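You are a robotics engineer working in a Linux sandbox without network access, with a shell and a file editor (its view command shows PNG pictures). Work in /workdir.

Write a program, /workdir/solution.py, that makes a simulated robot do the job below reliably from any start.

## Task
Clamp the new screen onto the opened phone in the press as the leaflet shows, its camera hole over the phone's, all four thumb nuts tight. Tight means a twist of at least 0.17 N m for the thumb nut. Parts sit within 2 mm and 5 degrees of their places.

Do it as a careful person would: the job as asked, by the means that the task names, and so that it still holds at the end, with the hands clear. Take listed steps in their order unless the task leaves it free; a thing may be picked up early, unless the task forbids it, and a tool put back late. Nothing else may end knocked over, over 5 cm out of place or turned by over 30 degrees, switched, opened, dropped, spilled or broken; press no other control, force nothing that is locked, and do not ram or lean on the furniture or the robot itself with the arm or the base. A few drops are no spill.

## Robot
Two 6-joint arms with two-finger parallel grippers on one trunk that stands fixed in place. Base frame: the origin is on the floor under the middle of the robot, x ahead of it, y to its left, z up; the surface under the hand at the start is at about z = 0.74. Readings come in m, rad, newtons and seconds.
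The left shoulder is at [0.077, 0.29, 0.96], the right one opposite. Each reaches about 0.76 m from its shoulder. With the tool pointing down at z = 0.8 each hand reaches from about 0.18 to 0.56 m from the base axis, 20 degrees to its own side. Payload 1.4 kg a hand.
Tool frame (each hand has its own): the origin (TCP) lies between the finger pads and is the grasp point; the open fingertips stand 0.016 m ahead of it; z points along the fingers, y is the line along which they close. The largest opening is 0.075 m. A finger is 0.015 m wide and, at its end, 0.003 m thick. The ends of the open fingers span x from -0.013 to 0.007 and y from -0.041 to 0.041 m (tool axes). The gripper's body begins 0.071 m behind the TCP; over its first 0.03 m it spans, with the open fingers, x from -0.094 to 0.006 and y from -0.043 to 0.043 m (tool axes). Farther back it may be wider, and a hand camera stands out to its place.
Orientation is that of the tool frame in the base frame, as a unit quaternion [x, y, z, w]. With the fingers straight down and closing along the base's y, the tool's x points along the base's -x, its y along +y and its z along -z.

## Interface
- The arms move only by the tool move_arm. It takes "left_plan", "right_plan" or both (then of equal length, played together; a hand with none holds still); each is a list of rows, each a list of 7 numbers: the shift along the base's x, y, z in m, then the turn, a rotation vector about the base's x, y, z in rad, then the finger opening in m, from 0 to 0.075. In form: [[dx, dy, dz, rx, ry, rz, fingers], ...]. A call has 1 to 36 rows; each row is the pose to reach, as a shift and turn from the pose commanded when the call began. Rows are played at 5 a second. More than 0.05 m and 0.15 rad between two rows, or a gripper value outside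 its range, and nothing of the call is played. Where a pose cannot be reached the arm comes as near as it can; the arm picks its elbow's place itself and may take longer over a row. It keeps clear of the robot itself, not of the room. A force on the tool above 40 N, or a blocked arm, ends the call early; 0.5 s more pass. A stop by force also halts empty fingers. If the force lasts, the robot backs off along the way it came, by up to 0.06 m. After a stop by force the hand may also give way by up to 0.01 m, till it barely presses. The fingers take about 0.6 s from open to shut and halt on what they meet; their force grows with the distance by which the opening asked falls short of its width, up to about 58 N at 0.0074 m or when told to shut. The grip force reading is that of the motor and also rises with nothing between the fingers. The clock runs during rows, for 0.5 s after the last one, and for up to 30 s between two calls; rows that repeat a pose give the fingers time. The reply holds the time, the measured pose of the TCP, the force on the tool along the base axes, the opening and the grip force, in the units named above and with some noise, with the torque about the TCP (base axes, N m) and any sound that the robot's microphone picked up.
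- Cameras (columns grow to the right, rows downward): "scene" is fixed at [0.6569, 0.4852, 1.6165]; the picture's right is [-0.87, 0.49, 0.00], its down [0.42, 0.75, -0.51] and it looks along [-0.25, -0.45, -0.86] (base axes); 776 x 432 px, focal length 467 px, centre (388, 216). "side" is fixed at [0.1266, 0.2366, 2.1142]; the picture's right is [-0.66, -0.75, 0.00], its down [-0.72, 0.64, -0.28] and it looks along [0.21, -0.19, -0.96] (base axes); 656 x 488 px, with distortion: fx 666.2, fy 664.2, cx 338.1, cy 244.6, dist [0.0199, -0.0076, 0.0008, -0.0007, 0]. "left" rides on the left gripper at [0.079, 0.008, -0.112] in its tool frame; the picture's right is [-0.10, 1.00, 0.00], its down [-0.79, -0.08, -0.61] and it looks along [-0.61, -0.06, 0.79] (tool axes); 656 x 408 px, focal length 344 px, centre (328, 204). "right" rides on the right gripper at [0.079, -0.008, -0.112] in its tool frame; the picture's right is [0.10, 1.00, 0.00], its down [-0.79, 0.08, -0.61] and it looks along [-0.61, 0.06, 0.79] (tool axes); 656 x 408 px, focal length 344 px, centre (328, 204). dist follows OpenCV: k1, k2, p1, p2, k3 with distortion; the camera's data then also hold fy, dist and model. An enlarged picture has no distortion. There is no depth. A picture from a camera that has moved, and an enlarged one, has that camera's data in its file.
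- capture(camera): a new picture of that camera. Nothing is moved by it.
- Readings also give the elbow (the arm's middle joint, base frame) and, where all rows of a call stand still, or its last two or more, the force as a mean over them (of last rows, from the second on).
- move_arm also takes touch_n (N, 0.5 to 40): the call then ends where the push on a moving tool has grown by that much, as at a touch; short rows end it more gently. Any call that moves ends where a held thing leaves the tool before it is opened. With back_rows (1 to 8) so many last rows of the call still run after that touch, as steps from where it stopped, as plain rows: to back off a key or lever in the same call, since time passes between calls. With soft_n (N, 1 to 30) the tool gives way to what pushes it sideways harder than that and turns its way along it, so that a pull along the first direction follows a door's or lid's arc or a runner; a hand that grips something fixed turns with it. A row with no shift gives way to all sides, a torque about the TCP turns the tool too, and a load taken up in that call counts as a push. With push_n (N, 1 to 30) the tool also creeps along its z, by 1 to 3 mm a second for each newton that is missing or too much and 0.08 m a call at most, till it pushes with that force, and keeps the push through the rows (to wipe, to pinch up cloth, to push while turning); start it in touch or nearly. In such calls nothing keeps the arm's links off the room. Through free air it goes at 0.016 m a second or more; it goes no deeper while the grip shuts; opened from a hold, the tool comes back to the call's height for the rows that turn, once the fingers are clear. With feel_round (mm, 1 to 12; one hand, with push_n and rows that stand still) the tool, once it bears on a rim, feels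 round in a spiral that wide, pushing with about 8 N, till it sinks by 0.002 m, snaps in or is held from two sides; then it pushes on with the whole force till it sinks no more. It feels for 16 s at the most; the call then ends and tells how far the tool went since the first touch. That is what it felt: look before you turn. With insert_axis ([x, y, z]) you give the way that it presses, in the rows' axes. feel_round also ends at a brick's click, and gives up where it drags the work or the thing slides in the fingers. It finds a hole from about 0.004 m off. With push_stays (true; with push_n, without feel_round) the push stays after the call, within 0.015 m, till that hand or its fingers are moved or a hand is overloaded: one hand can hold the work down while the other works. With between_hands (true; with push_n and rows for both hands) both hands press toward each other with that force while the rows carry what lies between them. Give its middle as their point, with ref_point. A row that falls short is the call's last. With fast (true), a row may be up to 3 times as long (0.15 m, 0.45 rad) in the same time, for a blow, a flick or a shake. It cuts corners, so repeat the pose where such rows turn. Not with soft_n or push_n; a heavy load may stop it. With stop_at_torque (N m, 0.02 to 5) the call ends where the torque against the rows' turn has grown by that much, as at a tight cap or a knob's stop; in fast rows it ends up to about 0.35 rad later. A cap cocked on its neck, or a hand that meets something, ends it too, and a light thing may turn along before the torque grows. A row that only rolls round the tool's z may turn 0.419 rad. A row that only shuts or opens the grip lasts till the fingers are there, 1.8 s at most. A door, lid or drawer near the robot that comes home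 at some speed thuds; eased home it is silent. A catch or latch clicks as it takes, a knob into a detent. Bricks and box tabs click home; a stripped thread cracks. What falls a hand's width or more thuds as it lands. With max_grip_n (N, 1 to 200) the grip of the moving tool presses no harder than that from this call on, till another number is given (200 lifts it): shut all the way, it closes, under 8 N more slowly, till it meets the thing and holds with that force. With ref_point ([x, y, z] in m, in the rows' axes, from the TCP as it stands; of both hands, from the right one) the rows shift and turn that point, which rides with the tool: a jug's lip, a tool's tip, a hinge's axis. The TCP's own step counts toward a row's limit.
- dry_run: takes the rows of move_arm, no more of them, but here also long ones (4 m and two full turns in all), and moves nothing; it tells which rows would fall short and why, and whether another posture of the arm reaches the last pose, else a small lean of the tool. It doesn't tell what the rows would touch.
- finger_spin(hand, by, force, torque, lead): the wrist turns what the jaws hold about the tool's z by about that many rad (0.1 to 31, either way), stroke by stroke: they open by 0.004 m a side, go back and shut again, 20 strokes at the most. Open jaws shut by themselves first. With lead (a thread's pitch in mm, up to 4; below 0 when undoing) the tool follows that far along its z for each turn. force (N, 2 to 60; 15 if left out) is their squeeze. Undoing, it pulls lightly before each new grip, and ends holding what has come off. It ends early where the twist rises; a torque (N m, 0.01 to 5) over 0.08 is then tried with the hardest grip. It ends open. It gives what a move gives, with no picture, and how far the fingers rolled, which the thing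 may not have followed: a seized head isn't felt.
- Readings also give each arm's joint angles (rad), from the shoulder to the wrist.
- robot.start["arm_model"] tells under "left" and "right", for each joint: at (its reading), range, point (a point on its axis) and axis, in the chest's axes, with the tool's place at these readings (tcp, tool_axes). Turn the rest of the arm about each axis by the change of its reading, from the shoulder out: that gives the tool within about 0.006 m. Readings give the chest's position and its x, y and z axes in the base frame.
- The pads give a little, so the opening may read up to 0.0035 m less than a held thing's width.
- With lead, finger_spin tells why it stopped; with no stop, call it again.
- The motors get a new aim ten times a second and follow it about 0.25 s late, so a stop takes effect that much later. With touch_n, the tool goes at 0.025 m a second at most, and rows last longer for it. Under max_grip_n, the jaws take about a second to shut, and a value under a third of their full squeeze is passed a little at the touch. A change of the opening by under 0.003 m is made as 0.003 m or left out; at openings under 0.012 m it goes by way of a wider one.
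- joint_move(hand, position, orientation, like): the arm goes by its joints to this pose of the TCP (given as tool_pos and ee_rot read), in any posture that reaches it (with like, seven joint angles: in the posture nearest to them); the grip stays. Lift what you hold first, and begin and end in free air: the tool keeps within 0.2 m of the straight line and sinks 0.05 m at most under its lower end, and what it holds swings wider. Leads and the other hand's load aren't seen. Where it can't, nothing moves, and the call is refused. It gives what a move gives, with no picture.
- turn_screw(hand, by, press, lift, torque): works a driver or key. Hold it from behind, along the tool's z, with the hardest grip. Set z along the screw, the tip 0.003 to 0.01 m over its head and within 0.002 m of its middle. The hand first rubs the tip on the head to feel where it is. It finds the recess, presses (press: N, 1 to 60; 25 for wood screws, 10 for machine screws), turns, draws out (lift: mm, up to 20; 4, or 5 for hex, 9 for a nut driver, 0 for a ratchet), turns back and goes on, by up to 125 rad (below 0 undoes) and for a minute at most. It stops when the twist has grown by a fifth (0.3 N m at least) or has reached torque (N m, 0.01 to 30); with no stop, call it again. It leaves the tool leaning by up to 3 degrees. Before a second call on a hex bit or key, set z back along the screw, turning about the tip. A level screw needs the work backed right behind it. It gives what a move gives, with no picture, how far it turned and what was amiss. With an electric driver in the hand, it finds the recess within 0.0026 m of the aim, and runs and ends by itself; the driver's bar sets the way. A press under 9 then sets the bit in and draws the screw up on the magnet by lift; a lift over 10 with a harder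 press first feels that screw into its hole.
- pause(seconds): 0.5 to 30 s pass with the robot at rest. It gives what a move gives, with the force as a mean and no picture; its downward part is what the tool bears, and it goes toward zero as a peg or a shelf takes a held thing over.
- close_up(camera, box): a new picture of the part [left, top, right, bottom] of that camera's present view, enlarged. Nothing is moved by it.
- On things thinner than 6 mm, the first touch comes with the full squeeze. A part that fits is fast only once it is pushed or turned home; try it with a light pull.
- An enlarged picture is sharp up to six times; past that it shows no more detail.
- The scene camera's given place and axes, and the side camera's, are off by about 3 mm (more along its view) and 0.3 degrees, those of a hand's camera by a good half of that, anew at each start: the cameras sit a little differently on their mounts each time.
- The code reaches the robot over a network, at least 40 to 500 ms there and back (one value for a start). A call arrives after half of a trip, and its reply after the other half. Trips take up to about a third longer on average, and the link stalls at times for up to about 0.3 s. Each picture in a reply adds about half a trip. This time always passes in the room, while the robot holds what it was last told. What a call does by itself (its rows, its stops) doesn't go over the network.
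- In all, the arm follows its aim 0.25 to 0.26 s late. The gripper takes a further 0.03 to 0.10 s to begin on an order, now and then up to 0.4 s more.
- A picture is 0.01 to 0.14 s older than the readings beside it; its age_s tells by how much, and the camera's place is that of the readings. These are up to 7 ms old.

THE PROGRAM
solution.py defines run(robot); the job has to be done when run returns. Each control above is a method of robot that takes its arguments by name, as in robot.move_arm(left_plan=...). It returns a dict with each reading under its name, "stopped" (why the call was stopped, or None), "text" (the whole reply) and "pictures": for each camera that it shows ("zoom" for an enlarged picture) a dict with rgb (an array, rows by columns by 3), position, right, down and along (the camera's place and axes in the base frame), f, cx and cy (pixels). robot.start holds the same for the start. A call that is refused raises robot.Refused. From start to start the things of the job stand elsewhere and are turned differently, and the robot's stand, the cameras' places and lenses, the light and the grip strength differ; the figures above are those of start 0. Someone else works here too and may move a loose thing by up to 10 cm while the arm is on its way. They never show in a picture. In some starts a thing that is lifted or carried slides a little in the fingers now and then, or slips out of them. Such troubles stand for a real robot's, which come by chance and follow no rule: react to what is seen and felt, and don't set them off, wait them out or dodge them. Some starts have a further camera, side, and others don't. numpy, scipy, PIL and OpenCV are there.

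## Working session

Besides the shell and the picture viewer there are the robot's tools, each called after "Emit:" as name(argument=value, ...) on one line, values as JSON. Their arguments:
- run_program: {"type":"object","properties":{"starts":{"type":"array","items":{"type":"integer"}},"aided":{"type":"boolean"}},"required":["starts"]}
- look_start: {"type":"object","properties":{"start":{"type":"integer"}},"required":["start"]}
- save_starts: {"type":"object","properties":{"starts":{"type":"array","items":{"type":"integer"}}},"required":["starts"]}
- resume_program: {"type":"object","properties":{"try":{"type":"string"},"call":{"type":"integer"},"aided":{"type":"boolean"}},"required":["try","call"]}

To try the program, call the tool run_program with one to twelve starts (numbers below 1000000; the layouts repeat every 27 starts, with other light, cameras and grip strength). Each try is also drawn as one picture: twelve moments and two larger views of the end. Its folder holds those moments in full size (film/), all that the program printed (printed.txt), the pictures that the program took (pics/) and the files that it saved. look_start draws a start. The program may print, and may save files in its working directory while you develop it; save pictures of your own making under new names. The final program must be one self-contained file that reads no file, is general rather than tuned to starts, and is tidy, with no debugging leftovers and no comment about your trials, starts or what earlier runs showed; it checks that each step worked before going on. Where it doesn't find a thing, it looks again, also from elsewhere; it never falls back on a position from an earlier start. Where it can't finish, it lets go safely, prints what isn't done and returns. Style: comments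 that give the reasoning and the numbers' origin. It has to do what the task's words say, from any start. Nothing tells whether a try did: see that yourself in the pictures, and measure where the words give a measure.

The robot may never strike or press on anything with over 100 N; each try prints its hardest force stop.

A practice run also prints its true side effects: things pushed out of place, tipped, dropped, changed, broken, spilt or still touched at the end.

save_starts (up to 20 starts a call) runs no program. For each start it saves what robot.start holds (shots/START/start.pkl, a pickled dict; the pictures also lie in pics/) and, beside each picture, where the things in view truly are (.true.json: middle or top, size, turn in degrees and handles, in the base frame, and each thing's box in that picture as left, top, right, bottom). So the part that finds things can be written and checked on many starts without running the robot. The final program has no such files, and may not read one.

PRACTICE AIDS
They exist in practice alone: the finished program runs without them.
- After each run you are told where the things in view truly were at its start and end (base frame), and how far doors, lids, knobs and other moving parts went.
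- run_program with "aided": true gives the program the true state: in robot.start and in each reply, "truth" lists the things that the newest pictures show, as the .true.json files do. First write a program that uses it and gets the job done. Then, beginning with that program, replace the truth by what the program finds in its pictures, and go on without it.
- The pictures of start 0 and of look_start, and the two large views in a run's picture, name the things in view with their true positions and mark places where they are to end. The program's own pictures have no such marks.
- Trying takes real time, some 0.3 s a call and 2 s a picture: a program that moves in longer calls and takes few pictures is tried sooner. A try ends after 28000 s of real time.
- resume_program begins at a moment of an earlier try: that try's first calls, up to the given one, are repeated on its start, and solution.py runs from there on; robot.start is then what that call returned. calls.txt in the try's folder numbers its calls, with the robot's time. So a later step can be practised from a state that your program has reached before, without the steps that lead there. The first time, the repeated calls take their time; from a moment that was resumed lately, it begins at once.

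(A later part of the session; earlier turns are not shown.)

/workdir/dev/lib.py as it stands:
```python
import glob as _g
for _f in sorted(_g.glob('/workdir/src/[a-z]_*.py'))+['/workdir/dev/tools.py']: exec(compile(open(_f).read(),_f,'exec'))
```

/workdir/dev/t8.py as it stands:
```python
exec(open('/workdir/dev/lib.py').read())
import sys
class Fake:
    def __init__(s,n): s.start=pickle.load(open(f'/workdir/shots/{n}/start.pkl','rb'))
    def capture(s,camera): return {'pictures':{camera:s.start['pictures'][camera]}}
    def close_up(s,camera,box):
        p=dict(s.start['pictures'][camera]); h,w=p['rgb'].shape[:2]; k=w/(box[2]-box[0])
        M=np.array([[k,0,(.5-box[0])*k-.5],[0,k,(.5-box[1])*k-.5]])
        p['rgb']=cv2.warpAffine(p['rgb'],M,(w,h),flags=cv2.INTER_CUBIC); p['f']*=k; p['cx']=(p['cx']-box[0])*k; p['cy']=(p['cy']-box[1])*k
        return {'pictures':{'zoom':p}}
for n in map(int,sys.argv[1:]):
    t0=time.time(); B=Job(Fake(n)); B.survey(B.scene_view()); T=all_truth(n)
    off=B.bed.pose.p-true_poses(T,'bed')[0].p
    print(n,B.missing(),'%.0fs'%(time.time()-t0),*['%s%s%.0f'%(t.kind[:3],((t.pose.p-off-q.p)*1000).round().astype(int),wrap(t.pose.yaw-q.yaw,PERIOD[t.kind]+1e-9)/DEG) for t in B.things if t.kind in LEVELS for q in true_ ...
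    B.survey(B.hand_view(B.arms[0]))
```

```bash
cd /workdir; sed -i 's/^for n in map/_j=Bench.judge\ndef J(s,v,k,g,p=False):\n    r=_j(s,v,k,g,p); print("  ",k,p,"%.2f"%r[0],r[1].pose.p.round(3)) if len(sys.argv)==2 else 0; return r\nBench.judge=J\nfor n in map/' dev/t8.py; python3 dev/t8.py 0 2>&1 | head -40
```

```text
   bed False 0.28 [0.51 0.09 0.74]
   bed False 0.28 [0.51 0.09 0.74]
   bed False 0.00 [0.74 0.53 0.74]
   bed False 0.00 [0.73 0.52 0.74]
   parts tray False 0.27 [ 0.5  -0.12  0.74]
   parts tray False 0.23 [ 0.51 -0.12  0.74]
   parts tray False 0.20 [ 0.5  -0.12  0.74]
   parts tray False 0.27 [ 0.5  -0.12  0.74]
   parts tray False 0.34 [0.55 0.29 0.74]
   parts tray False 0.31 [0.55 0.3  0.74]
   parts tray False 0.31 [0.55 0.3  0.74]
   parts tray False 0.33 [0.55 0.29 0.74]
   phone tray False 0.34 [0.53 0.3  0.74]
   phone tray False 0.36 [0.53 0.3  0.74]
   phone tray False 0.36 [0.53 0.3  0.74]
   phone tray False 0.34 [0.53 0.3  0.74]
   phone tray False 0.20 [ 0.49 -0.12  0.74]
   phone tray False 0.19 [ 0.49 -0.12  0.74]
   phone tray False 0.20 [ 0.49 -0.12  0.74]
   phone tray False 0.19 [ 0.49 -0.12  0.74]
   screen True 0.77 [0.53 0.26 0.75]
   screen True 0.63 [0.53 0.26 0.75]
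   phone False 0.51 [0.54 0.25 0.74]
   phone True 0.38 [0.54 0.25 0.74]
   phone False 0.41 [0.54 0.25 0.74]
   phone True 0.35 [0.54 0.25 0.74]
   pad False 0.26 [ 0.52 -0.2   0.74]
   pad True 0.23 [ 0.52 -0.19  0.75]
   pad False 0.23 [ 0.52 -0.2   0.74]
   pad True 0.23 [ 0.52 -0.19  0.75]
   pad False 0.13 [ 0.52 -0.2   0.74]
   pad True 0.21 [ 0.52 -0.19  0.75]
   pad False 0.18 [0.53 0.25 0.74]
   pad True 0.25 [0.54 0.25 0.74]
   plate False 0.40 [ 0.53 -0.09  0.74]
   plate True 0.35 [ 0.53 -0.09  0.74]
   plate False 0.41 [0.51 0.25 0.74]
   plate True 0.35 [0.51 0.26 0.75]
   nut False 0.31 [ 0.42 -0.14  0.74]
   nut False 0.33 [ 0.41 -0.2   0.74]
```

Emit:
run_program(starts=[1,2,3,7,9,11,13,16], aided=true)

```text
start 1: the program ran to its end; ended at 1282 s after 763 calls; force stops 0; side effects: none; picture: runs/037_start1/film.png
truly, at the start (base frame, m): red press pad middle [0.513, -0.33, 0.748], turned -90.0 degrees; gold opened phone middle [0.525, 0.112, 0.748], turned -96.0 degrees; white-rimmed screen middle [0.476, 0.198, 0.753], turned -24.0 degrees; clear press plate middle [0.514, -0.222, 0.762], turned -90.0 degrees; thumb nut middle [0.41, -0.179, 0.751], turned -90.0 degrees; thumb nut middle [0.41, -0.231, 0.751], turned -90.0 degrees; thumb nut middle [0.41, -0.283, 0.751], turned -90.0 degrees; thumb nut middle [0.409, -0.335, 0.751], turned -90.0 degrees; blue parts tray middle [0.489, -0.257, 0.745], turned -90.0 degrees; screen press bed middle [0.51, -0.06, 0.769], turned -90.0 degrees; blue parts tray middle [0.53, 0.158, 0.745], turned -96.0 degrees
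truly, at the end (base frame, m): red press pad middle [0.51, -0.06, 0.758], turned -90.0 degrees; gold opened phone middle [0.51, -0.06, 0.766], turned -90.0 degrees; white-rimmed screen middle [0.51, -0.06, 0.772], turned -90.0 degrees; clear press plate middle [0.51, -0.06, 0.792], turned -90.0 degrees; thumb nut middle [0.468, -0.01, 0.793], turned -123.0 degrees; thumb nut middle [0.552, -0.11, 0.793], turned -124.0 degrees; thumb nut middle [0.468, -0.11, 0.793], turned -92.0 degrees; thumb nut middle [0.552, -0.01, 0.793], turned -81.0 degrees; blue parts tray middle [0.489, -0.257, 0.745], turned -90.0 degrees; blue parts tray middle [0.528, 0.159, 0.745], turned -96.0 degrees
The screen is clamped on and all four nuts are tight.

start 2: the program ran to its end; ended at 1496 s after 810 calls; force stops 0; side effects: none; picture: runs/037_start2/film.png
truly, at the start (base frame, m): red press pad middle [0.535, -0.342, 0.748], turned -90.0 degrees; gold opened phone middle [0.451, 0.125, 0.748], turned -96.0 degrees; white-rimmed screen middle [0.514, 0.229, 0.752], turned 155.0 degrees; clear press plate middle [0.535, -0.234, 0.762], turned -90.0 degrees; thumb nut middle [0.431, -0.192, 0.751], turned -90.0 degrees; thumb nut middle [0.431, -0.244, 0.751], turned -90.0 degrees; thumb nut middle [0.431, -0.296, 0.751], turned -90.0 degrees; thumb nut middle [0.431, -0.348, 0.751], turned -90.0 degrees; blue parts tray middle [0.51, -0.27, 0.745], turned -90.0 degrees; blue parts tray middle [0.455, 0.17, 0.745], turned -96.0 degrees; screen press bed middle [0.51, -0.06, 0.769], turned -90.0 degrees; screen press leaflet middle [0.741, -0.114, 0.873], turned -92.0 degrees
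truly, at the end (base frame, m): red press pad middle [0.509, -0.06, 0.758], turned -90.0 degrees; gold opened phone middle [0.51, -0.06, 0.766], turned -90.0 degrees; white-rimmed screen middle [0.51, -0.06, 0.772], turned -90.0 degrees; clear press plate middle [0.51, -0.059, 0.792], turned -90.0 degrees; thumb nut middle [0.552, -0.01, 0.793], turned -176.0 degrees; thumb nut middle [0.468, -0.11, 0.793], turned -101.0 degrees; thumb nut middle [0.552, -0.11, 0.793], turned -166.0 degrees; thumb nut middle [0.468, -0.01, 0.793], turned -116.0 degrees; blue parts tray middle [0.51, -0.27, 0.745], turned -90.0 degrees; blue parts tray middle [0.457, 0.168, 0.745], turned -96.0 degrees
The screen is clamped on and all four nuts are tight.

start 3: the program ran to its end; ended at 646 s after 526 calls; force stops 0; side effects: none; picture: runs/037_start3/film.png
truly, at the start (base frame, m): red press pad middle [0.535, -0.342, 0.748], turned -90.0 degrees; gold opened phone middle [0.526, 0.129, 0.748], turned -72.0 degrees; white-rimmed screen middle [0.482, 0.157, 0.754], turned 24.0 degrees; clear press plate middle [0.535, -0.234, 0.762], turned -90.0 degrees; thumb nut middle [0.431, -0.192, 0.751], turned -90.0 degrees; thumb nut middle [0.431, -0.244, 0.751], turned -90.0 degrees; thumb nut middle [0.431, -0.296, 0.751], turned -90.0 degrees; thumb nut middle [0.431, -0.348, 0.751], turned -90.0 degrees; blue parts tray middle [0.51, -0.27, 0.745], turned -90.0 degrees; screen press bed middle [0.51, -0.06, 0.769], turned -90.0 degrees; blue parts tray middle [0.512, 0.173, 0.745], turned -72.0 degrees
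truly, at the end (base frame, m): red press pad middle [0.51, -0.06, 0.758], turned -90.0 degrees; gold opened phone middle [0.51, -0.06, 0.766], turned -90.0 degrees; white-rimmed screen middle [0.51, -0.06, 0.772], turned -90.0 degrees; clear press plate middle [0.312, -0.061, 0.758], turned -30.0 degrees; thumb nut middle [0.431, -0.192, 0.751], turned -90.0 degrees; thumb nut middle [0.431, -0.244, 0.751], turned -90.0 degrees; thumb nut middle [0.431, -0.296, 0.751], turned -90.0 degrees; thumb nut middle [0.431, -0.348, 0.751], turned -90.0 degrees; blue parts tray middle [0.51, -0.27, 0.745], turned -90.0 degrees; blue parts tray middle [0.512, 0.173, 0.745], turned -72.0 degrees
Trouble in laying in the phone: no arm can bring the phone to its place.
Trouble in laying in the plate: the plate does not go down in the press.
Trouble in laying in the plate: the right camera does not show the plate where it was.
Trouble in laying in the plate: the fingers did not close on the plate.
Trouble in laying in the plate: the right camera does not show the plate where it was.
Trouble in laying in the plate: the right camera does not show the plate where it was.
Trouble in laying in the plate: the right camera does not show the plate where it was.
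Trouble in laying in the plate: the right camera does not show the plate where it was.
Not done: laying in the plate, setting on nut 1, setting on nut 2, setting on nut 3, setting on nut 4, running down nut 1, running down nut 2, running down nut 3, running down nut 4, tightening nut 1, tightening nut 2, tightening nut 3, tightening nut 4.

start 7: the program ran to its end; ended at 1368 s after 826 calls; force stops 0; side effects: none; picture: runs/037_start7/film.png
truly, at the start (base frame, m): red press pad middle [0.514, -0.283, 0.748], turned -93.0 degrees; gold opened phone middle [0.52, 0.166, 0.748], turned -85.0 degrees; white-rimmed screen middle [0.474, 0.178, 0.754], turned -130.0 degrees; clear press plate middle [0.52, -0.175, 0.762], turned -93.0 degrees; thumb nut middle [0.418, -0.128, 0.751], turned -93.0 degrees; thumb nut middle [0.416, -0.18, 0.751], turned -93.0 degrees; thumb nut middle [0.413, -0.231, 0.751], turned -93.0 degrees; thumb nut middle [0.41, -0.283, 0.751], turned -93.0 degrees; blue parts tray middle [0.493, -0.21, 0.745], turned -93.0 degrees; screen press bed middle [0.51, -0.01, 0.769], turned -90.0 degrees; blue parts tray middle [0.516, 0.212, 0.745], turned -85.0 degrees
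truly, at the end (base frame, m): red press pad middle [0.509, -0.01, 0.758], turned -90.0 degrees; gold opened phone middle [0.509, -0.01, 0.766], turned -90.0 degrees; white-rimmed screen middle [0.51, -0.01, 0.772], turned -90.0 degrees; clear press plate middle [0.51, -0.01, 0.792], turned -89.0 degrees; thumb nut middle [0.552, 0.04, 0.793], turned -124.0 degrees; thumb nut middle [0.468, -0.06, 0.793], turned -113.0 degrees; thumb nut middle [0.552, -0.06, 0.793], turned -115.0 degrees; thumb nut middle [0.468, 0.04, 0.793], turned -118.0 degrees; blue parts tray middle [0.493, -0.21, 0.745], turned -93.0 degrees; blue parts tray middle [0.516, 0.212, 0.745], turned -85.0 degrees
The screen is clamped on and all four nuts are tight.

start 9: the program ran to its end; ended at 1762 s after 1350 calls; force stops 0; side effects: pr nut3 on the floor; picture: runs/037_start9/film.png
truly, at the start (base frame, m): red press pad middle [0.568, -0.282, 0.748], turned -91.0 degrees; gold opened phone middle [0.588, 0.173, 0.748], turned -90.0 degrees; white-rimmed screen middle [0.567, 0.257, 0.753], turned -135.0 degrees; clear press plate middle [0.57, -0.174, 0.762], turned -91.0 degrees; thumb nut middle [0.466, -0.13, 0.751], turned -91.0 degrees; thumb nut middle [0.466, -0.182, 0.751], turned -91.0 degrees; thumb nut middle [0.465, -0.234, 0.751], turned -91.0 degrees; thumb nut middle [0.464, -0.286, 0.751], turned -91.0 degrees; blue parts tray middle [0.544, -0.209, 0.745], turned -91.0 degrees; screen press bed middle [0.56, -0.01, 0.769], turned -90.0 degrees; blue parts tray middle [0.588, 0.219, 0.745], turned -90.0 degrees
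truly, at the end (base frame, m): red press pad middle [0.562, -0.01, 0.758], turned -90.0 degrees; gold opened phone middle [0.562, -0.01, 0.766], turned -90.0 degrees; white-rimmed screen middle [0.562, -0.01, 0.772], turned -90.0 degrees; clear press plate middle [0.562, -0.009, 0.792], turned -90.0 degrees; thumb nut middle [0.52, -0.06, 0.799], turned 94.0 degrees; thumb nut middle [0.603, 0.04, 0.794], turned 16.0 degrees; thumb nut middle [0.519, 0.04, 0.799], turned -50.0 degrees; thumb nut middle [-1.711, 0.512, 0.012], turned 152.0 degrees; blue parts tray middle [0.544, -0.209, 0.745], turned -91.0 degrees
Trouble in setting on nut 2: the right camera does not show the nut where it was.
Trouble in running down nut 2: the fingers did not close on a nut.
Trouble in running down nut 2: the fingers did not close on a nut.
Trouble in running down nut 2: the fingers did not close on a nut.
Trouble in setting on nut 2: the right arm stopped: stopped in row 1 (right hand): the held thing left the tool; the commanded pose is now the measured one.
Trouble in setting on nut 2: the right arm stopped: stopped in row 1 (right hand): the held thing left the tool; the commanded pose is now the measured one.
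Trouble in setting on nut 2: the right arm stopped: stopped in row 2 (right hand): the held thing left the tool; the commanded pose is now the measured one.
Trouble in setting on nut 2: the right camera does not show the nut where it was.
Trouble in setting on nut 2: the right arm stopped: stopped in row 1 (right hand): the held thing left the tool; the commanded pose is now the measured one.
Trouble in setting on nut 2: the right arm stopped: stopped in row 1 (right hand): the held thing left the tool; the commanded pose is now the measured one.
Not done: setting on nut 2, running down nut 2, running down nut 3, running down nut 4, tightening nut 1, tightening nut 2, tightening nut 3, tightening nut 4.

start 11: the program ran to its end; ended at 1534 s after 945 calls; force stops 0; side effects: none; picture: runs/037_start11/film.png
truly, at the start (base frame, m): red press pad middle [0.567, -0.333, 0.748], turned -89.0 degrees; gold opened phone middle [0.569, 0.107, 0.748], turned -92.0 degrees; white-rimmed screen middle [0.594, 0.223, 0.752], turned -101.0 degrees; clear press plate middle [0.565, -0.225, 0.762], turned -89.0 degrees; thumb nut middle [0.461, -0.185, 0.751], turned -89.0 degrees; thumb nut middle [0.462, -0.237, 0.751], turned -89.0 degrees; thumb nut middle [0.462, -0.289, 0.751], turned -89.0 degrees; thumb nut middle [0.463, -0.341, 0.751], turned -89.0 degrees; blue parts tray middle [0.57, 0.153, 0.745], turned -92.0 degrees; blue parts tray middle [0.541, -0.262, 0.745], turned -89.0 degrees; screen press bed middle [0.56, -0.06, 0.769], turned -90.0 degrees
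truly, at the end (base frame, m): red press pad middle [0.56, -0.061, 0.758], turned -90.0 degrees; gold opened phone middle [0.56, -0.06, 0.766], turned -90.0 degrees; white-rimmed screen middle [0.56, -0.06, 0.772], turned -90.0 degrees; clear press plate middle [0.56, -0.06, 0.792], turned -90.0 degrees; thumb nut middle [0.602, -0.01, 0.793], turned -137.0 degrees; thumb nut middle [0.518, -0.11, 0.793], turned -111.0 degrees; thumb nut middle [0.518, -0.01, 0.793], turned -103.0 degrees; thumb nut middle [0.602, -0.11, 0.793], turned -112.0 degrees; blue parts tray middle [0.541, -0.261, 0.745], turned -89.0 degrees
Trouble in running down nut 4: the fingers did not close on a nut.
Trouble in running down nut 4: the fingers did not close on a nut.
The screen is clamped on and all four nuts are tight.

start 13: the program ran to its end; ended at 1612 s after 1019 calls; force stops 0; side effects: none; picture: runs/037_start13/film.png
truly, at the start (base frame, m): red press pad middle [0.611, -0.236, 0.748], turned -89.0 degrees; gold opened phone middle [0.586, 0.225, 0.748], turned -102.0 degrees; white-rimmed screen middle [0.541, 0.328, 0.752], turned 123.0 degrees; clear press plate middle [0.61, -0.128, 0.762], turned -89.0 degrees; thumb nut middle [0.505, -0.087, 0.751], turned -89.0 degrees; thumb nut middle [0.506, -0.139, 0.751], turned -89.0 degrees; thumb nut middle [0.506, -0.191, 0.751], turned -89.0 degrees; thumb nut middle [0.507, -0.243, 0.751], turned -89.0 degrees; screen press bed middle [0.61, 0.04, 0.769], turned -90.0 degrees; blue parts tray middle [0.595, 0.27, 0.745], turned -102.0 degrees
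truly, at the end (base frame, m): red press pad middle [0.577, 0.021, 0.758], turned 116.0 degrees; gold opened phone middle [0.576, 0.021, 0.766], turned -63.0 degrees; white-rimmed screen middle [0.577, 0.021, 0.772], turned -64.0 degrees; clear press plate middle [0.577, 0.021, 0.792], turned -64.0 degrees; thumb nut middle [0.561, -0.043, 0.794], turned 29.0 degrees; thumb nut middle [0.517, 0.047, 0.793], turned 41.0 degrees; thumb nut middle [0.636, -0.005, 0.794], turned 39.0 degrees; thumb nut middle [0.592, 0.084, 0.793], turned -68.0 degrees
Trouble in laying in the pad: the pad does not go down in the press.
Trouble in tightening nut 2: the right camera does not show the nut where it was.
Trouble in setting on nut 2: the left arm stopped: stopped in row 8 (left hand): the arm was blocked; the commanded pose is now the measured one.
Trouble in setting on nut 2: the left arm stopped: stopped in row 5 (left hand): the held thing left the tool; the commanded pose is now the measured one.
Trouble in setting on nut 2: the left camera does not show the nut where it was.
Trouble in setting on nut 2: the left camera does not show the nut where it was.
Trouble in setting on nut 2: the left camera does not show the nut where it was.
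Trouble in setting on nut 2: the left camera does not show the nut where it was.
Trouble in setting on nut 2: the left camera does not show the nut where it was.
Not done: setting on nut 2, running down nut 2, tightening nut 2, tightening nut 3, tightening nut 4.

start 16: the program ran to its end; ended at 593 s after 493 calls; force stops 0; side effects: none; picture: runs/037_start16/film.png
truly, at the start (base frame, m): red press pad middle [0.531, -0.292, 0.748], turned -89.0 degrees; gold opened phone middle [0.511, 0.199, 0.748], turned -98.0 degrees; white-rimmed screen middle [0.53, 0.24, 0.754], turned -116.0 degrees; clear press plate middle [0.529, -0.184, 0.762], turned -89.0 degrees; thumb nut middle [0.424, -0.144, 0.751], turned -89.0 degrees; thumb nut middle [0.425, -0.196, 0.751], turned -89.0 degrees; thumb nut middle [0.426, -0.248, 0.751], turned -89.0 degrees; thumb nut middle [0.427, -0.3, 0.751], turned -89.0 degrees; blue parts tray middle [0.504, -0.221, 0.745], turned -89.0 degrees; screen press bed middle [0.51, -0.01, 0.769], turned -90.0 degrees; blue parts tray middle [0.517, 0.244, 0.745], turned -98.0 degrees
truly, at the end (base frame, m): red press pad middle [0.51, -0.01, 0.758], turned -90.0 degrees; gold opened phone middle [0.51, -0.01, 0.766], turned -90.0 degrees; white-rimmed screen middle [0.51, -0.01, 0.772], turned -90.0 degrees; clear press plate middle [0.312, -0.017, 0.758], turned -30.0 degrees; thumb nut middle [0.424, -0.144, 0.751], turned -89.0 degrees; thumb nut middle [0.425, -0.196, 0.751], turned -89.0 degrees; thumb nut middle [0.426, -0.248, 0.751], turned -89.0 degrees; thumb nut middle [0.427, -0.3, 0.751], turned -89.0 degrees; blue parts tray middle [0.517, 0.244, 0.745], turned -98.0 degrees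; blue parts tray middle [0.504, -0.221, 0.745], turned -89.0 degrees
Trouble in laying in the screen: the left camera does not show the screen where it was.
Trouble in laying in the plate: the right camera does not show the plate where it was.
Trouble in laying in the plate: the fingers did not close on the plate.
Trouble in laying in the plate: the right camera does not show the plate where it was.
Trouble in laying in the plate: the right camera does not show the plate where it was.
Trouble in laying in the plate: the fingers did not close on the plate.
Trouble in laying in the plate: the fingers did not close on the plate.
Trouble in laying in the plate: the right camera does not show the plate where it was.
Not done: laying in the plate, setting on nut 1, setting on nut 2, setting on nut 3, setting on nut 4, running down nut 1, running down nut 2, running down nut 3, running down nut 4, tightening nut 1, tightening nut 2, tightening nut 3, tightening nut 4.
```

```bash
cd /workdir; for s in 1 2 3 7 9 11 13 16; do tail -1 runs/037_start$s/log.txt; done; grep -v "look\|gauge" runs/037_start13/log.txt | cut -c1-210 | head -120
```

```text
[1791|763|1282s] END cpu 88
[1988|810|1496s] END cpu 93
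[ 842|526| 646s] END cpu 89
[1926|826|1368s] END cpu 94
[2265|1350|1762s] END cpu 148
[2103|945|1534s] END cpu 104
[2189|1019|1612s] END cpu 116
[ 726|493| 593s] END cpu 79
[   9|  6|   8s] find scene bed 0.71 (612.7 43.5 0.0)y0.0 t0.0
[  11|  7|   8s] find scene parts tray 0.67 0.39 (587.8 -160.5 -0.1)y0.6 t0.1
[  13|  8|   8s] find scene phone tray 0.67 0.61 (597.5 274.3 -0.0)y168.2 t0.0
[  15|  9|   8s] find scene screen 0.90p 0.78p (543.2 330.8 12.0)y-147.3 t0.1
[  18| 10|   8s] find scene phone 0.87 0.84p 0.58 0.56p (587.3 225.8 6.8)y-11.6 t0.2
[  19| 11|   8s] find scene pad 0.92 0.87p (613.7 -232.6 3.2)y0.8 t0.3
[  22| 12|   8s] find scene plate 0.80 0.75p (612.4 -124.7 3.4)y0.7 t0.1
[  25| 16|   8s] find scene nut 0.72 0.71 0.71 0.70 (508.1 -84.0 3.9)y0.0 t0.0 (509.2 -188.0 4.0)y0.0 t0.0 (509.7 -240.0 4.0)y0.0 t0.0 (508.6 -136.0 4.0)y0.0 t0.0
[  25| 16|   8s] stock screen (543.2 330.8 12.0)y-147.3 t0.1 phone (587.3 225.8 6.8)y-11.6 t0.2 pad (613.7 -232.6 3.2)y0.8 t0.3 plate (612.4 -124.7 3.4)y0.7 t0.1 nut (508.1 -84.0 3.9)y0.0 t0.0 nut (509.2 -188.0
[  25| 16|   8s] STEP sighting in the left hand
[  26| 17|   8s] calibrate left True (0.5 1.7 -1.5)(0.1 0.0 -0.1)
[  36| 23|  23s] DUMP sighting_in_the_left_hand
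[  36| 23|  23s] STEP sighting in the right hand
[  37| 24|  23s] calibrate right True (-0.9 -0.1 -1.2)(0.0 -0.0 -0.0)
[  52| 31|  40s] DUMP sighting_in_the_right_hand
[  52| 31|  40s] STEP laying in the pad
[  53| 31|  40s] plan pad r lean 40 along -36 hd    1 c 0.0 o72 -> (0.61 0.04    0) c 0.8 o68
[  73| 47|  59s]   closed (57.1) (1.0 0.0 0.4)(0.0 -0.3 0.1) [-0.1 -0.8  2.6]
[  77| 50|  62s]   grip (1.1 0.1 0.4)(-0.0 -0.8 0.1)
[  93| 61|  75s]   hover (-0.4 -0.1 -0.2)(-0.1 -0.1 -0.1)
[ 120| 81|  95s]   end (1.0 -0.3 2.0)(-0.1 0.2 0.1) (1.8 2.2 1.9 2.2) [-1.4 -1.7  4.9] [([0.61, 0.04, 0.76], 0.0, 0, [0.756, 0.764])]
[ 135| 93| 106s]   hover (-0.6 0.2 -0.6)(-0.0 0.3 0.1)
[ 169|113| 126s]   end (0.9 0.2 2.4)(0.4 0.1 0.1) (2.5 2.3 2.0 2.7) [-1.  -0.7  4.8] [([0.61, 0.04, 0.76], 0.0, 1, [0.756, 0.765])]
[ 182|121| 134s]   hover (0.2 1.0 0.0)(0.2 -0.1 0.2)
[ 214|140| 153s]   end (0.4 -0.3 2.0)(0.2 0.2 0.0) (1.9 2.1 1.7 2.3) [0.7 0.  5.3] [([0.61, 0.04, 0.76], 0.0, 0, [0.756, 0.764])]
[ 214|140| 153s] TROUBLE
[ 214|140| 153s] PRINT Trouble in laying in the pad: the pad does not go down in the press.
[ 247|155| 178s] find scene parts tray 0.66 0.39 (587.9 -160.4 -0.1)y0.6 t0.1
[ 250|156| 178s] find scene phone tray 0.67 0.61 (597.5 274.3 -0.0)y168.2 t0.0
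[ 252|157| 178s] find scene screen 0.90p 0.78p (543.2 330.8 12.0)y-147.3 t0.1
[ 255|158| 178s] find scene phone 0.87 0.84p 0.58 0.56p (587.3 225.9 6.8)y-11.6 t0.2
[ 257|159| 178s] find scene pad 0.92 0.87p (414.9 58.8 0.5)y59.9 t0.3
[ 259|160| 178s] find scene plate 0.80 0.75p (612.4 -124.6 3.5)y0.7 t0.2
[ 263|164| 178s] find scene nut 0.71 0.72 0.70 0.71 (509.8 -240.0 4.0)y0.0 t0.0 (508.1 -83.9 3.9)y0.0 t0.0 (509.2 -188.0 4.0)y0.0 t0.0 (508.6 -136.0 4.0)y0.0 t0.0
[ 263|164| 178s] stock screen (543.2 330.8 12.0)y-147.3 t0.1 phone (587.3 225.9 6.8)y-11.6 t0.2 pad (414.9 58.8 0.5)y59.9 t0.3 plate (612.4 -124.6 3.5)y0.7 t0.2 nut (509.8 -240.0 4.0)y0.0 t0.0 nut (508.1 -83.9 
[ 263|164| 178s] STEP laying in the pad
[ 264|164| 178s] plan pad l lean 36 along   0 hd -120 c 0.1 o72 -> (0.61 0.04    0) c 0.6 o72
[ 285|177| 204s]   closed (57.1) (0.5 0.4 -0.2)(0.0 0.0 0.1) [1.  0.3 5. ]
[ 289|180| 207s]   grip (-0.8 -0.0 0.7)(-0.2 -0.0 -0.0)
[ 308|190| 221s]   hover (0.5 0.3 0.1)(-0.0 0.3 -0.0)
[ 339|209| 241s]   end (0.1 1.0 0.1)(0.0 0.1 -0.3) (0.0 0.1 -0.0 0.2) [0.1 0.6 4.1] [([0.61, 0.041, 0.758], 180.0, 0, [0.754, 0.762])]
[ 343|213| 245s]   placed (-0.0 0.3 0.1)(-0.0 0.0 -0.0)
[ 343|213| 245s] DUMP laying_in_the_pad
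[ 343|213| 245s] STEP laying in the phone
[ 344|213| 245s] plan screen l lean 16 along  -0 hd   33 c 0.1 o72 -> (0.41 0.18 -100) c 0.1 o72
[ 360|226| 262s]   closed (58.8) (0.4 -2.3 -2.3)(-0.6 -0.1 -0.1) [ 1.1 -0.6  3.6]
[ 365|229| 265s]   grip (0.8 -0.1 -1.2)(0.6 0.1 -0.1)
[ 386|244| 285s] find scene parts tray 0.67 0.39 (587.9 -160.4 -0.1)y0.6 t0.1
[ 389|245| 285s] find scene phone tray 0.72 0.69 (596.9 275.6 -0.0)y168.0 t0.0
[ 391|246| 285s] find scene screen 0.85p 0.79p (412.1 181.3 0.1)y-99.8 t0.1
[ 394|247| 285s] find scene phone 0.87 0.85p 0.59 0.55p (586.6 227.1 6.7)y-11.8 t0.2
[ 396|248| 285s] find scene plate 0.80 0.75p (612.4 -124.7 3.5)y0.7 t0.1
[ 400|252| 285s] find scene nut 0.71 0.71 0.70 0.71 (509.8 -240.0 4.0)y0.0 t0.0 (508.0 -83.9 3.9)y0.0 t0.0 (509.2 -188.0 4.0)y0.0 t0.0 (508.6 -136.0 4.0)y0.0 t0.0
[ 400|252| 285s] stock screen (412.1 181.3 0.1)y-99.8 t0.1 phone (586.6 227.1 6.7)y-11.8 t0.2 plate (612.4 -124.7 3.5)y0.7 t0.1 nut (509.8 -240.0 4.0)y0.0 t0.0 nut (508.0 -83.9 3.9)y0.0 t0.0 nut (509.2 -188.0 4
[ 401|252| 285s] plan phone l lean 36 along   0 hd  -12 c 0.0 o71 -> (0.61 0.04    0) c 0.7 o71
[ 418|266| 310s]   closed (59.2) (1.2 0.2 0.0)(0.1 -0.0 0.1) [-0.1 -0.2  3.2]
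[ 422|269| 312s]   grip (1.5 0.0 0.8)(0.0 -0.2 0.1)
[ 436|277| 323s]   hover (-1.2 -0.2 0.9)(-0.1 0.3 -0.0)
[ 468|297| 342s]   end (-0.6 0.4 0.0)(-0.1 0.1 -0.1) (-0.2 0.2 -0.0 0.1) [ 0.4 -1.   3.5] [([0.61, 0.04, 0.766], 0.0, 0, [0.762, 0.771])]
[ 472|301| 347s]   placed (-0.3 0.3 0.0)(-0.0 -0.0 -0.0)
[ 472|301| 347s] DUMP laying_in_the_phone
[ 472|301| 347s] STEP laying in the screen
[ 473|301| 347s] plan screen l lean 32 along -24 hd -100 c 0.0 o72 -> (0.61 0.04    0) c 0.6 o72
[ 490|314| 366s]   closed (59.2) (0.1 0.3 0.5)(0.2 0.2 0.1) [-0.6  0.1  3.8]
[ 494|317| 368s]   grip (-0.2 0.0 0.5)(-0.1 -0.0 0.1)
[ 512|327| 382s]   hover (-0.2 0.2 -1.1)(0.2 0.3 -0.0)
[ 543|346| 398s]   end (-1.9 -0.0 0.4)(-0.0 -0.4 -0.2) (0.9 0.0 0.9 -0.0) [-2.  -0.1  2.1] [([0.61, 0.04, 0.772], 0.0, 0, [0.771, 0.774]), ([0.61, 0.04, 0.769], 0.0, 0, [0.74, 0.798]), ([0.87, 0.038, 0.873], 9.
[ 549|350| 403s]   placed (0.2 -0.0 0.2)(0.0 0.0 -0.2)
[ 549|350| 403s] DUMP laying_in_the_screen
[ 549|350| 403s] STEP laying in the plate
[ 550|350| 403s] plan plate r lean 44 along -12 hd    1 c 0.0 o26 -> (0.61 0.04    0) c 1.4 o26
[ 576|366| 432s]   closed (13.9) (-0.7 -0.3 -1.1)(-0.2 0.1 -0.0) [-0.4 -0.5  1.1]
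[ 581|369| 434s]   grip (-0.7 0.0 -1.3)(-0.1 0.3 -0.0)
[ 605|385| 451s]   hover (0.6 0.1 -0.1)(0.2 -0.3 0.1)
[ 607|386| 453s]   rub 0 (-1.5 -1.3 -6.6)(-0.2 0.3 0.0) [ 1.8  0.5 -1.8]
[ 613|390| 456s]   end (-1.2 -0.6 0.7)(0.2 -0.1 0.2) (1.0 0.4 0.5 0.8) [ 0.3  0.8 -0.8] [([0.609, 0.039, 0.792], 0.0, 0, [0.774, 0.811])]
[ 619|394| 461s]   placed (-0.3 -0.6 -0.1)(0.0 0.0 0.0)
[ 619|394| 461s] DUMP laying_in_the_plate
[ 619|394| 461s] STEP setting on nut 1
[ 620|394| 461s] plan nut r lean 12 along   0 hd    0 c 0.1 o36 -> (0.41 -0.12   30) c 0.0 o36
[ 637|407| 479s]   closed (23.1) (0.2 -0.1 -0.5)(0.0 0.0 -0.4) [-1.8 -1.3  1.1]
[ 642|410| 482s]   grip (-0.2 -0.1 -0.2)(0.1 0.1 -0.1)
[ 657|419| 494s] plan nut l lean 40 along   0 hd  -45 c 0.0 o36 -> (0.65 0.09  -15) c 0.6 o36
[ 678|432| 518s]   closed (22.4) (2.0 -1.7 1.1)(-0.7 -0.4 0.0) [0.7 0.1 2.1]
[ 683|435| 521s]   grip (0.4 0.0 1.6)(0.1 -0.4 0.0)
[ 702|445| 533s]   hover (-0.3 -0.0 -0.4)(0.1 0.3 -0.1)
[ 705|446| 535s]   rub 0 (-0.2 0.0 -2.5)(-0.0 0.1 -0.1) [ 0.9  0.1 -0.7]
[ 707|447| 536s]   rub 2 (0.6 0.0 -6.1)(0.1 0.3 -0.0) [-1.   0.6 -1.5]
[ 712|451| 539s]   end (0.7 0.0 -0.2)(0.3 0.8 0.0) (-0.3 -0.0 -0.4 0.0) [-1.8  1.1  2.1] 
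[ 718|455| 544s]   placed (0.1 0.3 0.1)(-0.0 0.0 -0.0)
[ 718|455| 544s] DUMP setting_on_nut_1
[ 718|455| 544s] STEP setting on nut 2
[ 719|455| 544s] plan nut r lean 32 along   0 hd   30 c 0.0 o36 -> (0.57 -0.01   30) c 0.3 o36
[ 746|473| 570s]   closed (23.1) (-1.0 -1.1 0.1)(-0.3 0.3 -0.0) [0.3 0.6 1.5]
[ 752|476| 573s]   grip (-0.2 -0.0 -0.7)(-0.0 0.3 0.0)
[ 765|484| 581s]   hover (-0.2 -0.1 -0.3)(-0.3 -0.0 0.1)
[ 767|485| 583s]   rub 0 (-1.5 -0.6 -2.8)(-0.3 0.3 0.1) [ 1.2  0.7 -0.2]
[ 774|489| 586s]   end (-0.4 -0.2 0.5)(-0.3 0.4 -0.0) (0.4 0.6 0.4 0.6) [1.  1.5 5.3] 
[ 782|495| 593s]   placed (0.0 -0.0 0.3)(-0.0 0.0 -0.0)
[ 782|495| 593s] DUMP setting_on_nut_2
[ 782|495| 593s] STEP setting on nut 3
[ 783|495| 593s] plan nut r lean 44 along   0 hd   15 c 0.0 o36 -> (0.65 -0.01   30) c 1.2 o36
[ 800|508| 610s]   closed (22.4) (1.7 0.6 2.0)(-0.0 -0.5 -0.1) [ 1.1 -0.5  0.8]
[ 804|511| 613s]   grip (0.3 0.0 2.4)(-0.1 -0.6 0.0)
[ 817|520| 622s]   hover (-0.2 -0.4 -1.1)(-0.4 0.3 -0.1)
[ 819|521| 624s]   rub 0 (1.7 0.6 -6.5)(0.1 -0.6 -0.0) [ 0.5  0.1 -2.7]
[ 824|525| 627s]   end (1.8 1.1 -0.5)(-0.2 0.4 0.1) (-0.6 -0.4 -0.6 -0.4) [-3.4 -2.5  1.2] 
[ 830|529| 631s]   placed (0.1 -0.1 -0.1)(0.0 0.0 -0.0)
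[ 830|529| 631s] DUMP setting_on_nut_3
[ 830|529| 631s] STEP setting on nut 4
[ 831|529| 631s] plan nut l lean 40 along   0 hd  -45 c 0.4 o36 -> (0.57 0.09  -15) c 0.0 o36
[ 855|545| 658s]   closed (22.8) (0.2 -0.0 0.2)(0.1 -0.2 -0.2) [ 0.7 -1.2  0.6]
[ 860|548| 661s]   grip (-0.1 0.0 0.1)(0.2 -0.5 0.0)
[ 876|557| 672s]   hover (0.0 -0.7 0.6)(-0.1 -0.3 0.1)
[ 878|558| 674s]   rub 0 (-1.2 -1.1 -0.5)(-0.2 0.0 -0.2) [-2.2  0.7  1.5]
[ 880|559| 675s]   rub 2 (-0.2 -0.5 -3.7)(0.1 0.1 -0.2) [-0.6  0.6  0.4]
[ 886|563| 678s]   end (0.7 -0.2 -0.4)(0.1 0.4 0.0) (-0.5 -0.3 -0.5 -0.3) [ 1.6 -0.7  1.4] 
[ 891|567| 682s]   placed (0.0 0.2 0.1)(0.0 0.0 -0.0)
[ 891|567| 682s] DUMP setting_on_nut_4
[ 891|567| 682s] STEP running down nut 1
```

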